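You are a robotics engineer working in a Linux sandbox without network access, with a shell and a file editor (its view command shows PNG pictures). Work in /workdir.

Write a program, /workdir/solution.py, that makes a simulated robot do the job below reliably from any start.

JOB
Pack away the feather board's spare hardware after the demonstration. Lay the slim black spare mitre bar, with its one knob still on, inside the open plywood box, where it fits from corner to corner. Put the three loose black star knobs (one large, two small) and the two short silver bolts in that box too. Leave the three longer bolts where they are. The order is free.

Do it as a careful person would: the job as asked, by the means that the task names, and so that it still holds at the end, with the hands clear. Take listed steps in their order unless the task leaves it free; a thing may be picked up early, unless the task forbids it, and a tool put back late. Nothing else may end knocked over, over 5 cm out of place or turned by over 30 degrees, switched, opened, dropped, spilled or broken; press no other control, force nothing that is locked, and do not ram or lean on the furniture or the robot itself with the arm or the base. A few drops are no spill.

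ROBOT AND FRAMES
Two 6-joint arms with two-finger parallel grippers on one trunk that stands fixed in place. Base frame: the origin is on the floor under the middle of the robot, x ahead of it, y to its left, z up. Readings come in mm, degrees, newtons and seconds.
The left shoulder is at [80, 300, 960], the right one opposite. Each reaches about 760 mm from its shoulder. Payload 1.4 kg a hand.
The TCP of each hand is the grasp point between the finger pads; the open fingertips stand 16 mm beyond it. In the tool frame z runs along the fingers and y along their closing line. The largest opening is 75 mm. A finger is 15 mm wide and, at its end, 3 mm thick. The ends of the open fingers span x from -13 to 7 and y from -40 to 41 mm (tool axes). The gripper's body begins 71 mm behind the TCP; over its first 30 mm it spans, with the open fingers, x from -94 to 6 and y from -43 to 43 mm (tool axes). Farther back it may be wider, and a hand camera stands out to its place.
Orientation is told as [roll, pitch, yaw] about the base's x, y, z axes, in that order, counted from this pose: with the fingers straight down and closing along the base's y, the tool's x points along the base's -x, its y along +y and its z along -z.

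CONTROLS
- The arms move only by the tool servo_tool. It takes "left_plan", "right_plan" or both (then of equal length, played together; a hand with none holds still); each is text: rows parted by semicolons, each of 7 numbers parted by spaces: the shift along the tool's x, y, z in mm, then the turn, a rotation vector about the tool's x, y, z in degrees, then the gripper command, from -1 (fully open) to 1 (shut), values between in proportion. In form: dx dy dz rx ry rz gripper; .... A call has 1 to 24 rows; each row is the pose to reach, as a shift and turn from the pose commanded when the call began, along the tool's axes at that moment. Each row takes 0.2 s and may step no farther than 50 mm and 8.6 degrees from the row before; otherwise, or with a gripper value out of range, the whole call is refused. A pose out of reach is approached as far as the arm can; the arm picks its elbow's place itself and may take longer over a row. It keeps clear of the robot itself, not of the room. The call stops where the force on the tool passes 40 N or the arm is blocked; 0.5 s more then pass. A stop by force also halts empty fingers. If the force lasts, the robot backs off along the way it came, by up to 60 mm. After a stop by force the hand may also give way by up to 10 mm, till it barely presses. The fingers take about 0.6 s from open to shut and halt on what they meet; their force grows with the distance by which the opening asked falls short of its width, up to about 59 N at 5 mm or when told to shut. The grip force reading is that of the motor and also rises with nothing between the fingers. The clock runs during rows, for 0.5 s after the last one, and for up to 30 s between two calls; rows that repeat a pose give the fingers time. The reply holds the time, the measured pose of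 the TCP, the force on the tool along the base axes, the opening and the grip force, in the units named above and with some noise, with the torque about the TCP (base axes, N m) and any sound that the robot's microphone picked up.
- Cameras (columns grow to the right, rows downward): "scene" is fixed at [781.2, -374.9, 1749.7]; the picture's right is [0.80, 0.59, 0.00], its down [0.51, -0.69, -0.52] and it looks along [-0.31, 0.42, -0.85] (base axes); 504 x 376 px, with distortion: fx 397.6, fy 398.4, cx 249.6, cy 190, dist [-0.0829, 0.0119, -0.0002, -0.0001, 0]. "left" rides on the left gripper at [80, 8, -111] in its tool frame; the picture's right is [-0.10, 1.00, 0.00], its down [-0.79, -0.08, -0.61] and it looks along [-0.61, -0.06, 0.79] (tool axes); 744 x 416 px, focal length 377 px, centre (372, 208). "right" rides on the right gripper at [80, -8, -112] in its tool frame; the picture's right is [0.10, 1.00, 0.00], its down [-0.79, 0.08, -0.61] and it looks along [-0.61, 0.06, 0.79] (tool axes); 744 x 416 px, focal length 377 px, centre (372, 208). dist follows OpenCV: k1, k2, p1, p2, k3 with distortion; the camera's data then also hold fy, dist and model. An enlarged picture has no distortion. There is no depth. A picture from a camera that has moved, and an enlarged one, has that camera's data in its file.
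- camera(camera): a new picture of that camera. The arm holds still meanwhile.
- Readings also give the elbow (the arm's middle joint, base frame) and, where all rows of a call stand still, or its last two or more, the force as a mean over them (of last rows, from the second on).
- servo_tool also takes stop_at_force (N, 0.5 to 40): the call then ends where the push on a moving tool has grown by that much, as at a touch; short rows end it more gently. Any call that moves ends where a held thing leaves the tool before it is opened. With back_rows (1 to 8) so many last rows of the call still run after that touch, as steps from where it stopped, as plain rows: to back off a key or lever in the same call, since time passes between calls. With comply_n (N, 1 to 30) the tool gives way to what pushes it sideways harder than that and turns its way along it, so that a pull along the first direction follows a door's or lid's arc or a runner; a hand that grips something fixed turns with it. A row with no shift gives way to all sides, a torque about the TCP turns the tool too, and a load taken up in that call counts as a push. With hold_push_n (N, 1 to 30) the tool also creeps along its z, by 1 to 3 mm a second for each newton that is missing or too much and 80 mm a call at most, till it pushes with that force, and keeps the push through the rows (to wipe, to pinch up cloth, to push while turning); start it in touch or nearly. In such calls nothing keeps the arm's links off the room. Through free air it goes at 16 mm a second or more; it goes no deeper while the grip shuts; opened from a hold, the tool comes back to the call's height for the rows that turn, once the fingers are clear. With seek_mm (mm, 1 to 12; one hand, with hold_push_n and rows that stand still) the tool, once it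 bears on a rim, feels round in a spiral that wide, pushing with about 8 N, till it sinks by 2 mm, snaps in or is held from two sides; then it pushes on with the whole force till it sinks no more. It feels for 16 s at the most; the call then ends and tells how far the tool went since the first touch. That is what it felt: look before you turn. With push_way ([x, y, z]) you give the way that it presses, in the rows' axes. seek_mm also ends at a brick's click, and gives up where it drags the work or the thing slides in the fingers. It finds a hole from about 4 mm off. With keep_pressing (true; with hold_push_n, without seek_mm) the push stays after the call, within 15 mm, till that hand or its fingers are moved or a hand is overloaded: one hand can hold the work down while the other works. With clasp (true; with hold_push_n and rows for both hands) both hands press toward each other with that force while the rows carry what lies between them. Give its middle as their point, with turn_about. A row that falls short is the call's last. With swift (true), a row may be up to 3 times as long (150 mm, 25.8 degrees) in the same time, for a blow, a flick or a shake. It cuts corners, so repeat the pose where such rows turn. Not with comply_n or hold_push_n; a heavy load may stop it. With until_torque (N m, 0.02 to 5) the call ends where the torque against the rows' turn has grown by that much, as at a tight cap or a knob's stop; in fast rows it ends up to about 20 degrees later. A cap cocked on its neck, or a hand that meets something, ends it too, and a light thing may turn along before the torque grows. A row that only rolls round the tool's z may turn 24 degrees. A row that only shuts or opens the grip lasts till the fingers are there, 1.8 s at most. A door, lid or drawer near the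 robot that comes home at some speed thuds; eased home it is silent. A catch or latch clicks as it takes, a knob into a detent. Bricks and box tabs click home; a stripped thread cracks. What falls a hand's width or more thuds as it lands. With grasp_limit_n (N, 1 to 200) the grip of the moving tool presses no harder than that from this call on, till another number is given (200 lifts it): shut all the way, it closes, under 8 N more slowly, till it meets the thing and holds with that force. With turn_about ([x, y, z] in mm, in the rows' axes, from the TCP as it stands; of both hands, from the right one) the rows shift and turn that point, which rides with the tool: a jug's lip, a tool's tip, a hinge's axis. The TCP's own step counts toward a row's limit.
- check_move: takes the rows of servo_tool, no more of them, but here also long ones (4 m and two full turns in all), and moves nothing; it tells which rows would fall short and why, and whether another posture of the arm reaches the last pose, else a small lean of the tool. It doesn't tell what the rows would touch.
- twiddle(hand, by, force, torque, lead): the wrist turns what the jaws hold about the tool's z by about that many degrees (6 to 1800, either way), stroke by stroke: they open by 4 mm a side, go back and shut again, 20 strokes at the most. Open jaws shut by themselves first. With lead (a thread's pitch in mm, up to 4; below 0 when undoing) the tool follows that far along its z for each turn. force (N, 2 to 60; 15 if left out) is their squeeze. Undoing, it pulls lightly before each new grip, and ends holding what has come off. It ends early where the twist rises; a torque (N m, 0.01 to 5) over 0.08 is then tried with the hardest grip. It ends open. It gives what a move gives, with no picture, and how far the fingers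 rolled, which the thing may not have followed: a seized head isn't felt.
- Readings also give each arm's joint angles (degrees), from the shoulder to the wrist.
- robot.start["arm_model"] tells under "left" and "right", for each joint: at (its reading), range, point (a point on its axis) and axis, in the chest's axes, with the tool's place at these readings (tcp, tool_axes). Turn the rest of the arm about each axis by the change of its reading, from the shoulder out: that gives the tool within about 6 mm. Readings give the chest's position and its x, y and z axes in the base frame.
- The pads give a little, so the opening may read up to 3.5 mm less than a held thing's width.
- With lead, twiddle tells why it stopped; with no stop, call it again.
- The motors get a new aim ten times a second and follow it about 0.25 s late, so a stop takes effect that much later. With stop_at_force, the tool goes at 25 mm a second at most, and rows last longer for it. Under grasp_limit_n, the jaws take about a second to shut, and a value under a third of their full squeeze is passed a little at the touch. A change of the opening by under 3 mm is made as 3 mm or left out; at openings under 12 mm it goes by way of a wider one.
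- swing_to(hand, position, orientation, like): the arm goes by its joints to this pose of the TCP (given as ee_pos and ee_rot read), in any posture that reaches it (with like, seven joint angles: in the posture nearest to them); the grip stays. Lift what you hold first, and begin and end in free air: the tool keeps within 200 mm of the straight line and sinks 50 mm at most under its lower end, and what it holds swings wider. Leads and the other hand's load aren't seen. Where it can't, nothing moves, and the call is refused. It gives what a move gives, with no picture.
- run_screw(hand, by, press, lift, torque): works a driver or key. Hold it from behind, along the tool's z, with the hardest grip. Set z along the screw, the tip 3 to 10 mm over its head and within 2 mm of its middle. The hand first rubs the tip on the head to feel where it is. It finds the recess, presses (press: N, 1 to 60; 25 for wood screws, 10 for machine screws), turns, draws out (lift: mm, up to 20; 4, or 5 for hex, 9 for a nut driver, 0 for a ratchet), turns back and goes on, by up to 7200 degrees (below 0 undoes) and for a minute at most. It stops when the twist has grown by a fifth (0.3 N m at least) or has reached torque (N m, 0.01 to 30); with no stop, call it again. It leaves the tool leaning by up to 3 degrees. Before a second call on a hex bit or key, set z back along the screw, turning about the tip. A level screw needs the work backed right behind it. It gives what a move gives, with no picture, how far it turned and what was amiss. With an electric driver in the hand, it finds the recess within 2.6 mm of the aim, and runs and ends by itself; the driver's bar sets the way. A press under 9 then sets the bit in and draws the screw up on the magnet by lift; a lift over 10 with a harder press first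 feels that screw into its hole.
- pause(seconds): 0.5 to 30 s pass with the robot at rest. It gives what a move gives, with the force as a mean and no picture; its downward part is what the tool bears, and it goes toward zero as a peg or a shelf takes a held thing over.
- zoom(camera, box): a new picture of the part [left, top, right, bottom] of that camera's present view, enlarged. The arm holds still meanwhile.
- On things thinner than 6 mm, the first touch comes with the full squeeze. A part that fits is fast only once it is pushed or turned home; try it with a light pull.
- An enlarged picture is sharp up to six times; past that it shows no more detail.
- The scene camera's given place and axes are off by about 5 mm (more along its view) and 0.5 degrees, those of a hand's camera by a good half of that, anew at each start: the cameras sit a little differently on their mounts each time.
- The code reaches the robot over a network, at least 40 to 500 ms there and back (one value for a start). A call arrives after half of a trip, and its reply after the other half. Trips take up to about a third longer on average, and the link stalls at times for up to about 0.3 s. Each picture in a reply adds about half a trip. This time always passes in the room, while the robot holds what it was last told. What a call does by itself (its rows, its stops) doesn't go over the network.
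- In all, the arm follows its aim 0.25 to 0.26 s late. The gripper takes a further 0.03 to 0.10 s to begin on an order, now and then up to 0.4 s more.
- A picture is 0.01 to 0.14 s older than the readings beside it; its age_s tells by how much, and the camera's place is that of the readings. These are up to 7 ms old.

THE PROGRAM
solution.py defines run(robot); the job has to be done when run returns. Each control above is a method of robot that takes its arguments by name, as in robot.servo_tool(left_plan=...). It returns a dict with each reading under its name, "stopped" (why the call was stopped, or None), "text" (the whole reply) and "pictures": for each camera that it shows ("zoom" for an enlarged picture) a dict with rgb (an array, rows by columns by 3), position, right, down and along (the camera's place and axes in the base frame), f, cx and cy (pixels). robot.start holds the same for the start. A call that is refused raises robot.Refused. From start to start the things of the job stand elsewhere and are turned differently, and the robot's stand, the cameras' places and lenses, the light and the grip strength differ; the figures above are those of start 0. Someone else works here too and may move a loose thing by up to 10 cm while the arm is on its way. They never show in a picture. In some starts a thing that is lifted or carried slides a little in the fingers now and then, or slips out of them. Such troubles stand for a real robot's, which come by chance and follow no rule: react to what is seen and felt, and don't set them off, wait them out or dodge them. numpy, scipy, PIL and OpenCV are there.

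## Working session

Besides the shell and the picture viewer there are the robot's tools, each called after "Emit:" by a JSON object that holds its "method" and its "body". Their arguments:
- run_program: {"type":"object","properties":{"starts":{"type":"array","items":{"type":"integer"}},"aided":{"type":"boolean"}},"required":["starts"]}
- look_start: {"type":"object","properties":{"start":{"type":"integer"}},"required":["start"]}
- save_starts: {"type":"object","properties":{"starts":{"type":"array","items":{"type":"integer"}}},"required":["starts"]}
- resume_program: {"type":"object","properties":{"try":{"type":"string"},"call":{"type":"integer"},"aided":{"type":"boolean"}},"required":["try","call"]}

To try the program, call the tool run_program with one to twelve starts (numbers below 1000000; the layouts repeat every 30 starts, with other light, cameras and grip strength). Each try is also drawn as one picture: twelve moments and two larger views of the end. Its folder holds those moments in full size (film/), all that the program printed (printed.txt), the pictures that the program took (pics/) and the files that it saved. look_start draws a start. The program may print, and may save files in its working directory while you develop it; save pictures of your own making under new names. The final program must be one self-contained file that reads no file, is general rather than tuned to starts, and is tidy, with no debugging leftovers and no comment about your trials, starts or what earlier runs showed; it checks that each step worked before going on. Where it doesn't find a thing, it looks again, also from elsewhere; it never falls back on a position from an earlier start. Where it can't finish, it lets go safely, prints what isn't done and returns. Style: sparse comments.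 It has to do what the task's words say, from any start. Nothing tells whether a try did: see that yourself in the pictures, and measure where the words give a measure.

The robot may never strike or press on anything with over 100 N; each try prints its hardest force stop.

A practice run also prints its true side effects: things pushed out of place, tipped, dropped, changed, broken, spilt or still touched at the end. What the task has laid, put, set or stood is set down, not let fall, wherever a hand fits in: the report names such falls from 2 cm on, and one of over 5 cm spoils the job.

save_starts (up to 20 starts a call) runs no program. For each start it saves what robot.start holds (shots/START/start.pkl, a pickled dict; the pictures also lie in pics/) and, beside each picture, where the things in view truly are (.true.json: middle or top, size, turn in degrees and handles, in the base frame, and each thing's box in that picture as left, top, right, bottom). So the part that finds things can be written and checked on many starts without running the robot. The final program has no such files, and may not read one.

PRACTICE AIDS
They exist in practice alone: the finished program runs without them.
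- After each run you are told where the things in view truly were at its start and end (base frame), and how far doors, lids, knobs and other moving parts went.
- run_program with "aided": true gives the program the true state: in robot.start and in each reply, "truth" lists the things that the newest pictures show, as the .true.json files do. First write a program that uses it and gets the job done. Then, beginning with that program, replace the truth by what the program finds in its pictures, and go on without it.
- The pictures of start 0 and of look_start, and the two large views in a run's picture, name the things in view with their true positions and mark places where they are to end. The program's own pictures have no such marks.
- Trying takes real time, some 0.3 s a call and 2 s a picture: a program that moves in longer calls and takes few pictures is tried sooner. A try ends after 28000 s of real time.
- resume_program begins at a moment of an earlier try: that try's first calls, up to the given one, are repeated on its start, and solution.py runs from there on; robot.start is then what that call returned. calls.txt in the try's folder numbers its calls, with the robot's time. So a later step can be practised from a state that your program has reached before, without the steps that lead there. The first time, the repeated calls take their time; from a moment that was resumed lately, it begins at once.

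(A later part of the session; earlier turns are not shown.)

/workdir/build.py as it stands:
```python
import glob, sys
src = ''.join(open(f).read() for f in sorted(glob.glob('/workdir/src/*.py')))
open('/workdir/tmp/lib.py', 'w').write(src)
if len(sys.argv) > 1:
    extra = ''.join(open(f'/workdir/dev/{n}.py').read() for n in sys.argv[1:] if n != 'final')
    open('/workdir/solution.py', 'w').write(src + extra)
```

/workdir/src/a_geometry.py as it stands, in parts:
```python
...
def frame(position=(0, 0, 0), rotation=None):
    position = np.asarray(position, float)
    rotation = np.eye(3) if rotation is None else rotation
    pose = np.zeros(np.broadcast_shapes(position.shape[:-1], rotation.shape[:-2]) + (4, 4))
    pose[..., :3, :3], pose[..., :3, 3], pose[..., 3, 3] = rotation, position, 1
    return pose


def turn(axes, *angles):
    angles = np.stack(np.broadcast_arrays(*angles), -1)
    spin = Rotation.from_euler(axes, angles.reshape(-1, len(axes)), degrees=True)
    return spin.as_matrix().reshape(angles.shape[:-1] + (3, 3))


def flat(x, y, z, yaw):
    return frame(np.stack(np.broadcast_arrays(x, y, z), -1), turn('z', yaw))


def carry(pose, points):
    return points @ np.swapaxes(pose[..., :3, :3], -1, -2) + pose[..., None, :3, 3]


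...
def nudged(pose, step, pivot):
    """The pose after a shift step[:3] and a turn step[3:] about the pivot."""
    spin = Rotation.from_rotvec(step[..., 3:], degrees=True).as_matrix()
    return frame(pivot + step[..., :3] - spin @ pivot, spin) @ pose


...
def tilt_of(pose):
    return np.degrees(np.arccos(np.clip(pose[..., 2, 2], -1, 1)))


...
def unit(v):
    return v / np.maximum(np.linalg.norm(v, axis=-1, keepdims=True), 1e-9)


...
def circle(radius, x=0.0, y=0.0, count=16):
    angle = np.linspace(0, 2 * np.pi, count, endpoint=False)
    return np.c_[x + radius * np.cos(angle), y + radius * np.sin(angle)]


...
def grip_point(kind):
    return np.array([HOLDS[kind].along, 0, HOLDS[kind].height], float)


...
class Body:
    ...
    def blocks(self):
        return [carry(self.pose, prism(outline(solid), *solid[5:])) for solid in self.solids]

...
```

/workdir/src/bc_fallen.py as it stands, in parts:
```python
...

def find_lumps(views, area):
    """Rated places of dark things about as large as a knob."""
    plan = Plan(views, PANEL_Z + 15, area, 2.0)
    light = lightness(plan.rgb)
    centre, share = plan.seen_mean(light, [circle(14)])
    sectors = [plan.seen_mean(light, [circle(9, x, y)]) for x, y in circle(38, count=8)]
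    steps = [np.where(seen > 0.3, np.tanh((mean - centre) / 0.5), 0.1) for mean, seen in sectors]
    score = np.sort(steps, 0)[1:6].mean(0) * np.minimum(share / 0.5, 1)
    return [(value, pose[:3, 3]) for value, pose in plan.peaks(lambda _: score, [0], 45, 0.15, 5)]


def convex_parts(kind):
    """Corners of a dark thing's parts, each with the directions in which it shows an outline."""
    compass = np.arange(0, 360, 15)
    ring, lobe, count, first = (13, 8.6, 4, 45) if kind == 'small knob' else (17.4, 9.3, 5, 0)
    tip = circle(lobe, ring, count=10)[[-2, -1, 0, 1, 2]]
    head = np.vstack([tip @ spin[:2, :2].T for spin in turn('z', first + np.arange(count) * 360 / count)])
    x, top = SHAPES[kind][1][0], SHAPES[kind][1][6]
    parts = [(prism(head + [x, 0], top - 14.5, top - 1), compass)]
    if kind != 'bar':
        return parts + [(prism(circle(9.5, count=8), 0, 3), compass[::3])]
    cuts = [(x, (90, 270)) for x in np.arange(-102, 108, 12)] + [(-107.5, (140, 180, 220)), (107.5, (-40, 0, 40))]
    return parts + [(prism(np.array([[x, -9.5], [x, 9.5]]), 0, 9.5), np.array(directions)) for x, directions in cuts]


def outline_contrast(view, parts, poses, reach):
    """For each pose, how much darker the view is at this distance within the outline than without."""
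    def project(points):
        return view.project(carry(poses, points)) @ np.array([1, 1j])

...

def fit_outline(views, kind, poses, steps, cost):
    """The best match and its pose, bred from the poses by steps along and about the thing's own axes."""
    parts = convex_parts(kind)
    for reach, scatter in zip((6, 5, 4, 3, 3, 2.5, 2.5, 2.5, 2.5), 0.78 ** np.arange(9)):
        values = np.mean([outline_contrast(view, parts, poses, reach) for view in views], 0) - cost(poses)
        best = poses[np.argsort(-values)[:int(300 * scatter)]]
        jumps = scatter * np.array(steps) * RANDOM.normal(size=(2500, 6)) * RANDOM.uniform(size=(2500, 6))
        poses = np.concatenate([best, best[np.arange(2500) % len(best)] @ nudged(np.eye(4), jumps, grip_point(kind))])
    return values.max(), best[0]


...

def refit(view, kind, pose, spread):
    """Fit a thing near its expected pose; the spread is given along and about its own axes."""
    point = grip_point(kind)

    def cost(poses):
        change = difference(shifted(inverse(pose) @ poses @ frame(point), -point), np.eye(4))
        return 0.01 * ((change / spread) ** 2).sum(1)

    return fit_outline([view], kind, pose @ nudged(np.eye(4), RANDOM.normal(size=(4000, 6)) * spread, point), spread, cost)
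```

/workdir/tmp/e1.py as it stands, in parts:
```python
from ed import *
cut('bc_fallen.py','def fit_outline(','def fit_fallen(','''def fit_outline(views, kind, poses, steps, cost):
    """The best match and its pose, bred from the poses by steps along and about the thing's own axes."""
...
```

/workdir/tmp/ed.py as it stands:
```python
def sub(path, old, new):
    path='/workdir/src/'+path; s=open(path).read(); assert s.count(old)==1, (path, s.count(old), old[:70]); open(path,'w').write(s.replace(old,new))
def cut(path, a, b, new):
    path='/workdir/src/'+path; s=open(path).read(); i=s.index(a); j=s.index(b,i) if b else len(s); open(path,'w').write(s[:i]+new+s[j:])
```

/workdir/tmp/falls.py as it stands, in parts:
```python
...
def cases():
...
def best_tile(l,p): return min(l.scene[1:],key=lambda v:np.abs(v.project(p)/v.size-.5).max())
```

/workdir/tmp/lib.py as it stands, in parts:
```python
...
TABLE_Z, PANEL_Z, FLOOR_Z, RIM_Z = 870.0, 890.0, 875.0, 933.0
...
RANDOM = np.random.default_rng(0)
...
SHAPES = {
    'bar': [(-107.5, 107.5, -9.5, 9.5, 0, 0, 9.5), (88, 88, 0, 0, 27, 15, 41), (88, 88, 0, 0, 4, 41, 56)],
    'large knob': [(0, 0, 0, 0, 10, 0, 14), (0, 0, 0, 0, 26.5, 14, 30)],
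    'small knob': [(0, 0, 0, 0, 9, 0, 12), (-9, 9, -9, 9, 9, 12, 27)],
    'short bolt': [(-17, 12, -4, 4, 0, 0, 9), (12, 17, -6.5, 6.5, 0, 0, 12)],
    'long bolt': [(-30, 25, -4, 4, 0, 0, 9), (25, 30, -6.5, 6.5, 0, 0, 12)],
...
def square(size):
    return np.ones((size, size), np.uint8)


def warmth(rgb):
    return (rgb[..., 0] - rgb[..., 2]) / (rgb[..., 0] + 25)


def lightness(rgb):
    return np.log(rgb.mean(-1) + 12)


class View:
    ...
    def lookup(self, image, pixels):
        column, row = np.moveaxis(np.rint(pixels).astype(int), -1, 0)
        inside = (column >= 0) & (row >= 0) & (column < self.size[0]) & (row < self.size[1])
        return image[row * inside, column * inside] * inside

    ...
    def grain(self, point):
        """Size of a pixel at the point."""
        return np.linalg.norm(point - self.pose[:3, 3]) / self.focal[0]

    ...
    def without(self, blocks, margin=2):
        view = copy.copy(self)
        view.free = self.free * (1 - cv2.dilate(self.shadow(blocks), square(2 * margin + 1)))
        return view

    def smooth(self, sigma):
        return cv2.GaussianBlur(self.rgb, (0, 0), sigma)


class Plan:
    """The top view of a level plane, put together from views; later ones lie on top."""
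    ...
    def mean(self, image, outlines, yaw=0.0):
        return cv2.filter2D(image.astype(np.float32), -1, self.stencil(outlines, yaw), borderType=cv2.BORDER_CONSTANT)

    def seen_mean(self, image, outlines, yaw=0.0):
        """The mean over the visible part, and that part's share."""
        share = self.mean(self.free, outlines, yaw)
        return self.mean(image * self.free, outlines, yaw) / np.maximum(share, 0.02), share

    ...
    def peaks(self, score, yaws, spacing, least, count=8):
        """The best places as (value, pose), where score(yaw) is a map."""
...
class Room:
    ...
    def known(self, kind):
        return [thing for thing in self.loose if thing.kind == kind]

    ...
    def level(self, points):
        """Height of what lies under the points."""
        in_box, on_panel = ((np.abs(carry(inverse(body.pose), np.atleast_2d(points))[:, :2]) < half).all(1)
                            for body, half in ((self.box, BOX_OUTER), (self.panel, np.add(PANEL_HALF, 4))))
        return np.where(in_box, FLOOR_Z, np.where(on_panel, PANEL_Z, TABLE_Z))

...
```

View /workdir/tmp/a.png

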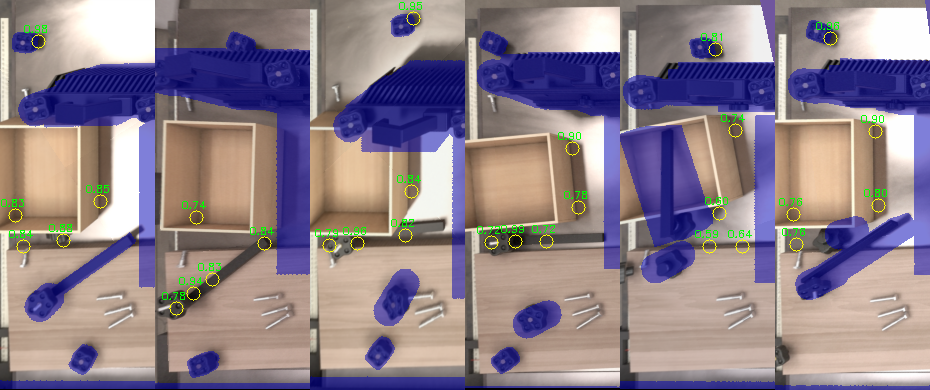

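```bash
cd /workdir/tmp && cat > e3.py <<'EOF'
from ed import *
f='bc_fallen.py'
cut(f,'def find_lumps','def convex_parts','''def find_lumps(views, area):
    """Places of black things about as large as a knob."""
    plan = Plan(views, PANEL_Z + 15, area, 2.0)
    light = lightness(plan.rgb) + 3 * (warmth(plan.rgb) - 0.12).clip(0)
    centre, share = plan.seen_mean(light, [circle(12)])
    sectors = [plan.seen_mean(lightness(plan.rgb), [circle(9, x, y)]) for x, y in circle(38, count=8)]
    steps = [np.where(seen > 0.3, np.tanh((mean - centre) / 0.5), 0.1) for mean, seen in sectors]
    score = np.sort(steps, 0)[1:6].mean(0) * np.minimum(share / 0.7, 1)
    return np.array([pose[:3, 3] for _, pose in plan.peaks(lambda _: score, [0], 35, 0.15, 7)])


''')
cut(f,'def fit_outline','def refit','''def brass_sign(view, kind, poses):
    """For each pose of a knob, how plainly its insert shows where it should."""
    tops = carry(poses, np.array([[0, 0, SHAPES[kind][1][6]]]))[:, 0]
    rgb = view.smooth(2 / view.grain(tops[0]))
    yellow = cv2.morphologyEx(np.log((rgb[..., 1] + 12) / (rgb[..., 2] + 12)), cv2.MORPH_TOPHAT,
                              square(int(16 / view.grain(tops[0]))))
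    facing = (unit(view.pose[:3, 3] - tops) * poses[:, :3, 2]).sum(1) > 0.15
    return np.tanh(view.lookup(yellow * view.free, view.project(tops)) / 0.2) * facing


def fit_outline(views, kind, poses, steps, cost):
    """The best match and its pose, bred from the poses by steps along and about the thing's own axes."""
    parts = convex_parts(kind)
    for reach, scatter in zip((7, 6, 5, 4, 3, 3, 2.5, 2.5, 2.5, 2.5), 0.8 ** np.arange(10)):
        values = np.mean([outline_contrast(view, parts, poses, reach)
                          + (0 if kind == 'bar' else 0.15 * brass_sign(view, kind, poses)) for view in views], 0) - cost(poses)
        best = poses[np.argsort(-values)[:int(300 * scatter)]]
        jumps = scatter * np.array(steps) * RANDOM.normal(size=(3000, 6)) * RANDOM.uniform(size=(3000, 6)) ** 2
        poses = np.concatenate([best, best[np.arange(3000) % len(best)] @ nudged(np.eye(4), jumps, grip_point(kind))])
    return values.max(), best[0]


def fit_fallen(views, kind, lumps, level):
    """Fit a thing that lies any way at one of the lumps; level tells the height of the ground."""
    cloud = Body(kind, np.eye(4)).cloud(25)
    count, highest, steps = (60000, 965, (70, 9, 9, 50, 9, 9)) if kind == 'bar' else (20000, 930, (12, 12, 12, 40, 40, 40))
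    if kind == 'bar':
        spins = turn('ZYX', *RANDOM.uniform(-1, 1, (3, count)) * [[180], [30], [180]])
        inner = np.outer(RANDOM.uniform(-90, 160, count).clip(None, 88), [1, 0, 0])
        inner[:, 2] = np.where(inner[:, 0] < 88, 5, 30)
    else:
        spins, inner = Rotation.from_quat(RANDOM.normal(size=(count, 4))).as_matrix(), np.array([[0, 0, 18.0]])
    places = lumps[np.arange(count) % len(lumps)]
    rays = places - views[0].pose[:3, 3]
    places = places + rays * (RANDOM.uniform(TABLE_Z + 5, highest, (count, 1)) - places[:, 2:]) / rays[:, 2:]
    places += RANDOM.normal(size=(count, 3)) * [7, 7, 0] - (spins @ inner[..., None])[..., 0]

    def cost(poses):
        points = carry(poses, cloud)
        gap = (points[..., 2] - level(points.reshape(-1, 3)).reshape(len(poses), -1)).min(1)
        return 0.01 * (-gap - 6).clip(0) + 0.002 * (gap - 4).clip(0, 25)

    value, pose = fit_outline(views, kind, frame(places, spins), steps, cost)
    return value, Body(kind, pose)


''')
EOF
python3 e3.py && cd .. && python3 build.py && cd tmp && cat > t45.py <<'EOF'
from falls import *
def mid(b): return carry(b.pose,np.array([[0,0,28. if b.kind=='bar' else 14.5]]))[0]
prev=None
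for l in cases():
    if len(sys.argv)>1 and not any(l.name.endswith(a) for a in sys.argv[1:]): continue
    r=l.room; T=[t for t in l.truth if t is not l.mine and t['centre'][2]>860]
    others=[Body('x',frame(np.array(t['centre'])+l.off),[(0,0,0,0,30,-18,18)]) for t in T if t['name'] in('large star knob','small four-lobed knob')+(('threaded star knob',) if l.kind!='bar' else ())]
    if l.kind!='bar': others+=[x for x in r.loose if x.kind=='bar']+[Body('x',flat(*(np.array(t['centre'])+l.off),t['yaw']),[(-108,108,-15,15,0,-25,5)]) for t in T if t['name']=='spare mitre bar' and not r.known('bar')]
    hide=[b for body in [r.board,r.fixtures]+others for b in body.blocks()]
    views=[v.without(hide) for v in l.scene]; t=time.time()
    lumps=find_lumps(views,r.area); v1,b=fit_fallen(views[:1],l.kind,lumps,r.level)
    s=f'{l.name} scene {v1:.2f} {(mid(b)-l.place).round().astype(int)} {tilt_of(b.pose):.0f}'
    V=[v.without(hide) for v in [best_tile(l,l.place)]+l.hand]
    seeds=carry(b.pose,np.array([[88,0,30.],[0,0,5],[-60,0,5]]) if l.kind=='bar' else np.array([[0,0,18.]]))
    v,b=fit_fallen(V,l.kind,seeds,r.level)
    s+=f' | {v:.2f} {(mid(b)-l.place).round().astype(int)} {tilt_of(b.pose):.0f}/{l.mine["tilt"]}'
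    if l.kind!='bar': s+=f" other kind {fit_fallen(V,'large knob' if l.kind[0]=='s' else 'small knob',seeds,r.level)[0]:.2f}"
    print(s,f'{time.time()-t:.0f}s',flush=True)
EOF
(python3 t45.py b > o1.txt &  python3 t45.py l s > o2.txt; wait); cat o1.txt o2.txt | tr -s ' '
```

```text
31b scene 0.45 [10 -6 26] 114 | 0.43 [-2 2 -5] 116/108 24s
35b scene 0.76 [ 6 -1 6] 60 | 0.49 [-1 0 -2] 59/58 25s
38b scene 0.68 [11 -1 11] 4 | 0.40 [ 2 3 -1] 3/0 23s
41b scene 0.59 [ -7 -23 77] 47 | 0.21 [62 -5 13] 143/0 24s
44b scene 0.60 [40 -9 43] 28 | 0.31 [-3 -2 0] 1/0 26s
47b scene 0.48 [-87 -56 89] 47 | 0.20 [-189 -145 4] 78/146 26s
52b scene 0.70 [6 0 0] 99 | 0.55 [-3 0 0] 158/160 27s
56b scene 0.71 [ 9 -5 17] 66 | 0.48 [-1 -4 2] 59/58 19s
30l scene 0.47 [-124 205 2] 66 | 0.23 [-115 197 15] 48/90 other kind 0.24 14s
30s scene 0.53 [-225 242 -4] 33 | 0.24 [-223 232 6] 67/51 other kind 0.23 14s
31l scene 0.73 [ 3 -1 0] 63 | 0.56 [ 1 -2 -1] 96/90 other kind 0.52 12s
35l scene 0.77 [19 -9 2] 8 | 0.44 [-2 1 -5] 177/172 other kind 0.49 13s
35s scene 0.86 [-1 -1 1] 27 | 0.65 [-4 6 1] 6/0 other kind 0.40 12s
41l scene 0.73 [ 2 -1 1] 20 | 0.69 [-3 7 -3] 23/18 other kind 0.51 12s
41s scene 0.77 [-7 -9 6] 91 | 0.49 [6 4 0] 52/51 other kind 0.32 12s
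44l scene 0.69 [11 2 -1] 49 | 0.54 [ 5 -5 -3] 1/0 other kind 0.47 14s
44s scene 0.55 [15 -7 3] 35 | 0.54 [ 3 -11 1] 148/180 other kind 0.30 11s
47l scene 0.60 [16 -3 5] 37 | 0.58 [ 1 -3 -1] 13/17 other kind 0.50 15s
52l scene 0.64 [ 25 -12 13] 88 | 0.41 [-1 -1 0] 168/180 other kind 0.46 13s
52s scene 0.53 [-6 -7 -3] 42 | 0.69 [ 1 -1 6] 53/51 other kind 0.40 16s
56l scene 0.71 [9 0 3] 32 | 0.41 [-7 2 2] 51/154 other kind 0.42 14s
56s scene 0.56 [ 6 -8 6] 15 | 0.64 [-10 -5 7] 37/0 other kind 0.48 15s
```

```bash
cd /workdir && ls -la . src dev tmp | head -120 && wc -l src/*.py
```

```text
.:
total 48
drwxr-xr-x  9 agent agent 4096 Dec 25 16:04 .
drwxr-xr-x 22 root  root  4096 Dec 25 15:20 ..
-rw-r--r--  1 agent agent  313 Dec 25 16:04 build.py
drwxr-xr-x  2 agent agent 4096 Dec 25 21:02 dev
drwxr-xr-x  2 agent agent 4096 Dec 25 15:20 pics
drwxr-xr-x 94 agent agent 4096 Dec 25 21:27 runs
drwxr-xr-x 42 agent agent 4096 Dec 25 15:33 shots
-rw-r--r--  1 agent agent   43 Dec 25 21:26 solution.py
drwxr-xr-x  2 agent agent 4096 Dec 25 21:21 src
drwxr-xr-x  3 agent agent 4096 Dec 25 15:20 start0
drwxr-xr-x  3 agent agent 4096 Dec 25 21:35 tmp

dev:
total 36
drwxr-xr-x 2 agent agent 4096 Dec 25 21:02 .
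drwxr-xr-x 9 agent agent 4096 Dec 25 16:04 ..
-rw-r--r-- 1 agent agent  523 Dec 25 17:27 conv.py
-rw-r--r-- 1 agent agent 1207 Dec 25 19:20 drop.py
-rw-r--r-- 1 agent agent   65 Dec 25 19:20 dropcfg.py
-rw-r--r-- 1 agent agent 3188 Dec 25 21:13 falls.py
-rw-r--r-- 1 agent agent 1754 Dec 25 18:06 main.py
-rw-r--r-- 1 agent agent  624 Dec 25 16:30 rec.py
-rw-r--r-- 1 agent agent 1160 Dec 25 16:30 tiles.py

src:
total 100
drwxr-xr-x 2 agent agent  4096 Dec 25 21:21 .
drwxr-xr-x 9 agent agent  4096 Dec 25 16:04 ..
-rw-r--r-- 1 agent agent 11126 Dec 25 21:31 a_geometry.py
-rw-r--r-- 1 agent agent  9641 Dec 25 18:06 b_view.py
-rw-r--r-- 1 agent agent 11992 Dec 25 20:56 bb_find.py
-rw-r--r-- 1 agent agent  5831 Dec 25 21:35 bc_fallen.py
-rw-r--r-- 1 agent agent  9424 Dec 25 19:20 c_arm.py
-rw-r--r-- 1 agent agent 10224 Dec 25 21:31 d_plan.py
-rw-r--r-- 1 agent agent 22829 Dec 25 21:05 e_job.py

tmp:
total 740352
drwxr-xr-x 3 agent agent      4096 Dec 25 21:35 .
drwxr-xr-x 9 agent agent      4096 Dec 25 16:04 ..
-rw-r--r-- 1 agent agent    429763 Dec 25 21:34 a.png
-rw-r--r-- 1 agent agent   1015851 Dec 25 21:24 all7.png
-rw-r--r-- 1 agent agent      4413 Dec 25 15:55 base.py
-rw-r--r-- 1 agent agent 118936749 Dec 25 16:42 cal.pkl
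-rw-r--r-- 1 agent agent    127376 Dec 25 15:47 cal_006_start0.pkl
-rw-r--r-- 1 agent agent    126154 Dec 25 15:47 cal_006_start6.pkl
-rw-r--r-- 1 agent agent    129423 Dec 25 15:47 cal_006_start7.pkl
-rw-r--r-- 1 agent agent      3219 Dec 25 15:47 calib.py
-rw-r--r-- 1 agent agent      1257 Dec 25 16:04 data.py
-rw-r--r-- 1 agent agent      1046 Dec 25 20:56 e1.py
-rw-r--r-- 1 agent agent      1444 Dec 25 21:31 e2.py
-rw-r--r-- 1 agent agent      3452 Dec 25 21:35 e3.py
-rw-r--r-- 1 agent agent       337 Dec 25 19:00 ed.py
-rw-r--r-- 1 agent agent      1432 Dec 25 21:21 falls.py
-rw-r--r-- 1 agent agent      1053 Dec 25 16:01 fr.py
-rw-r--r-- 1 agent agent   1015830 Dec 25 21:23 hand1.png
-rw-r--r-- 1 agent agent   1016502 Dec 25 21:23 hand5.png
-rw-r--r-- 1 agent agent     81067 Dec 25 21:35 lib.py
-rw-r--r-- 1 agent agent      1292 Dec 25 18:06 looks.py
-rw-r--r-- 1 agent agent   2563734 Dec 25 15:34 m0.png
-rw-r--r-- 1 agent agent   2527239 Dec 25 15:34 m12.png
-rw-r--r-- 1 agent agent   2396231 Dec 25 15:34 m18.png
-rw-r--r-- 1 agent agent   2733598 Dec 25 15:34 m24.png
-rw-r--r-- 1 agent agent   2542758 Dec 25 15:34 m6.png
-rw-r--r-- 1 agent agent       462 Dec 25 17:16 mo.py
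-rw-r--r-- 1 agent agent       485 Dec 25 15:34 mont.py
-rwxr-xr-x 1 agent agent       246 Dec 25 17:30 n.sh
-rw-r--r-- 1 agent agent       466 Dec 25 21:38 o1.txt
-rw-r--r-- 1 agent agent      1050 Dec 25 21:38 o2.txt
-rw-r--r-- 1 agent agent      1681 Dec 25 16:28 o3.txt
-rw-r--r-- 1 agent agent      2745 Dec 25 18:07 pack_00.png
-rw-r--r-- 1 agent agent      2760 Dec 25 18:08 pack_01.png
-rw-r--r-- 1 agent agent      2773 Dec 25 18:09 pack_02.png
-rw-r--r-- 1 agent agent      2684 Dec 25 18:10 pack_03.png
-rw-r--r-- 1 agent agent      2694 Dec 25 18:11 pack_04.png
-rw-r--r-- 1 agent agent      2803 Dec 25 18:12 pack_05.png
-rw-r--r-- 1 agent agent      2746 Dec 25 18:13 pack_06.png
-rw-r--r-- 1 agent agent      2718 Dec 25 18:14 pack_07.png
-rw-r--r-- 1 agent agent      2617 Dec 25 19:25 pack_08.png
-rw-r--r-- 1 agent agent      2633 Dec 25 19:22 pack_09.png
-rw-r--r-- 1 agent agent      2774 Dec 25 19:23 pack_10.png
-rw-r--r-- 1 agent agent      2694 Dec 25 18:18 pack_11.png
-rw-r--r-- 1 agent agent      2723 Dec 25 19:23 pack_12.png
-rw-r--r-- 1 agent agent      2737 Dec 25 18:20 pack_13.png
-rw-r--r-- 1 agent agent      2851 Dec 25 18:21 pack_14.png
-rw-r--r-- 1 agent agent      2650 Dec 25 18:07 pack_15.png
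-rw-r--r-- 1 agent agent      2701 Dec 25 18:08 pack_16.png
-rw-r--r-- 1 agent agent      2682 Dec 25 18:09 pack_17.png
-rw-r--r-- 1 agent agent      2793 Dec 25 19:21 pack_18.png
-rw-r--r-- 1 agent agent      2634 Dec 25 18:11 pack_19.png
-rw-r--r-- 1 agent agent      2717 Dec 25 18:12 pack_20.png
-rw-r--r-- 1 agent agent      2810 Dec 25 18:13 pack_21.png
-rw-r--r-- 1 agent agent      2764 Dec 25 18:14 pack_22.png
-rw-r--r-- 1 agent agent      2667 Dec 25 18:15 pack_23.png
-rw-r--r-- 1 agent agent      2795 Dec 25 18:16 pack_24.png
-rw-r--r-- 1 agent agent      2645 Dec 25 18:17 pack_25.png
-rw-r--r-- 1 agent agent      2803 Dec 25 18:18 pack_26.png
-rw-r--r-- 1 agent agent      2700 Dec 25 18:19 pack_27.png
-rw-r--r-- 1 agent agent      2554 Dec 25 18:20 pack_28.png
-rw-r--r-- 1 agent agent      2656 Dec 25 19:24 pack_29.png
-rwxr-xr-x 1 agent agent       343 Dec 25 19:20 s.sh
-rw-r--r-- 1 agent agent   1316877 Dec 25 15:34 s0.png
-rw-r--r-- 1 agent agent 354867691 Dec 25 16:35 scenes.pkl
-rw-r--r-- 1 agent agent      1531 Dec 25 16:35 scenes.py
drwxr-xr-x 2 agent agent      4096 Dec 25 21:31 src_ctx5
-rw-r--r-- 1 agent agent 265917927 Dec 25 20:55 surveys.pkl
-rw-r--r-- 1 agent agent      1090 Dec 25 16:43 t10.py
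-rw-r--r-- 1 agent agent      1995 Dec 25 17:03 t11.py
-rw-r--r-- 1 agent agent      1028 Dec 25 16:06 t2.py
-rw-r--r-- 1 agent agent       165 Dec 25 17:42 t20.py
-rw-r--r-- 1 agent agent      1725 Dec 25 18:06 t21.py
-rw-r--r-- 1 agent agent       942 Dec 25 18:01 t22.py
-rw-r--r-- 1 agent agent       769 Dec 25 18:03 t23.py
-rw-r--r-- 1 agent agent      1349 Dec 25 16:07 t3.py
-rw-r--r-- 1 agent agent      1093 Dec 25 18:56 t30.py
-rw-r--r-- 1 agent agent       706 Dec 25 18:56 t31.py
-rw-r--r-- 1 agent agent      1603 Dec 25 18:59 t32.py
  283 src/a_geometry.py
  211 src/b_view.py
  222 src/bb_find.py
  102 src/bc_fallen.py
  196 src/c_arm.py
  194 src/d_plan.py
  469 src/e_job.py
 1677 total
```

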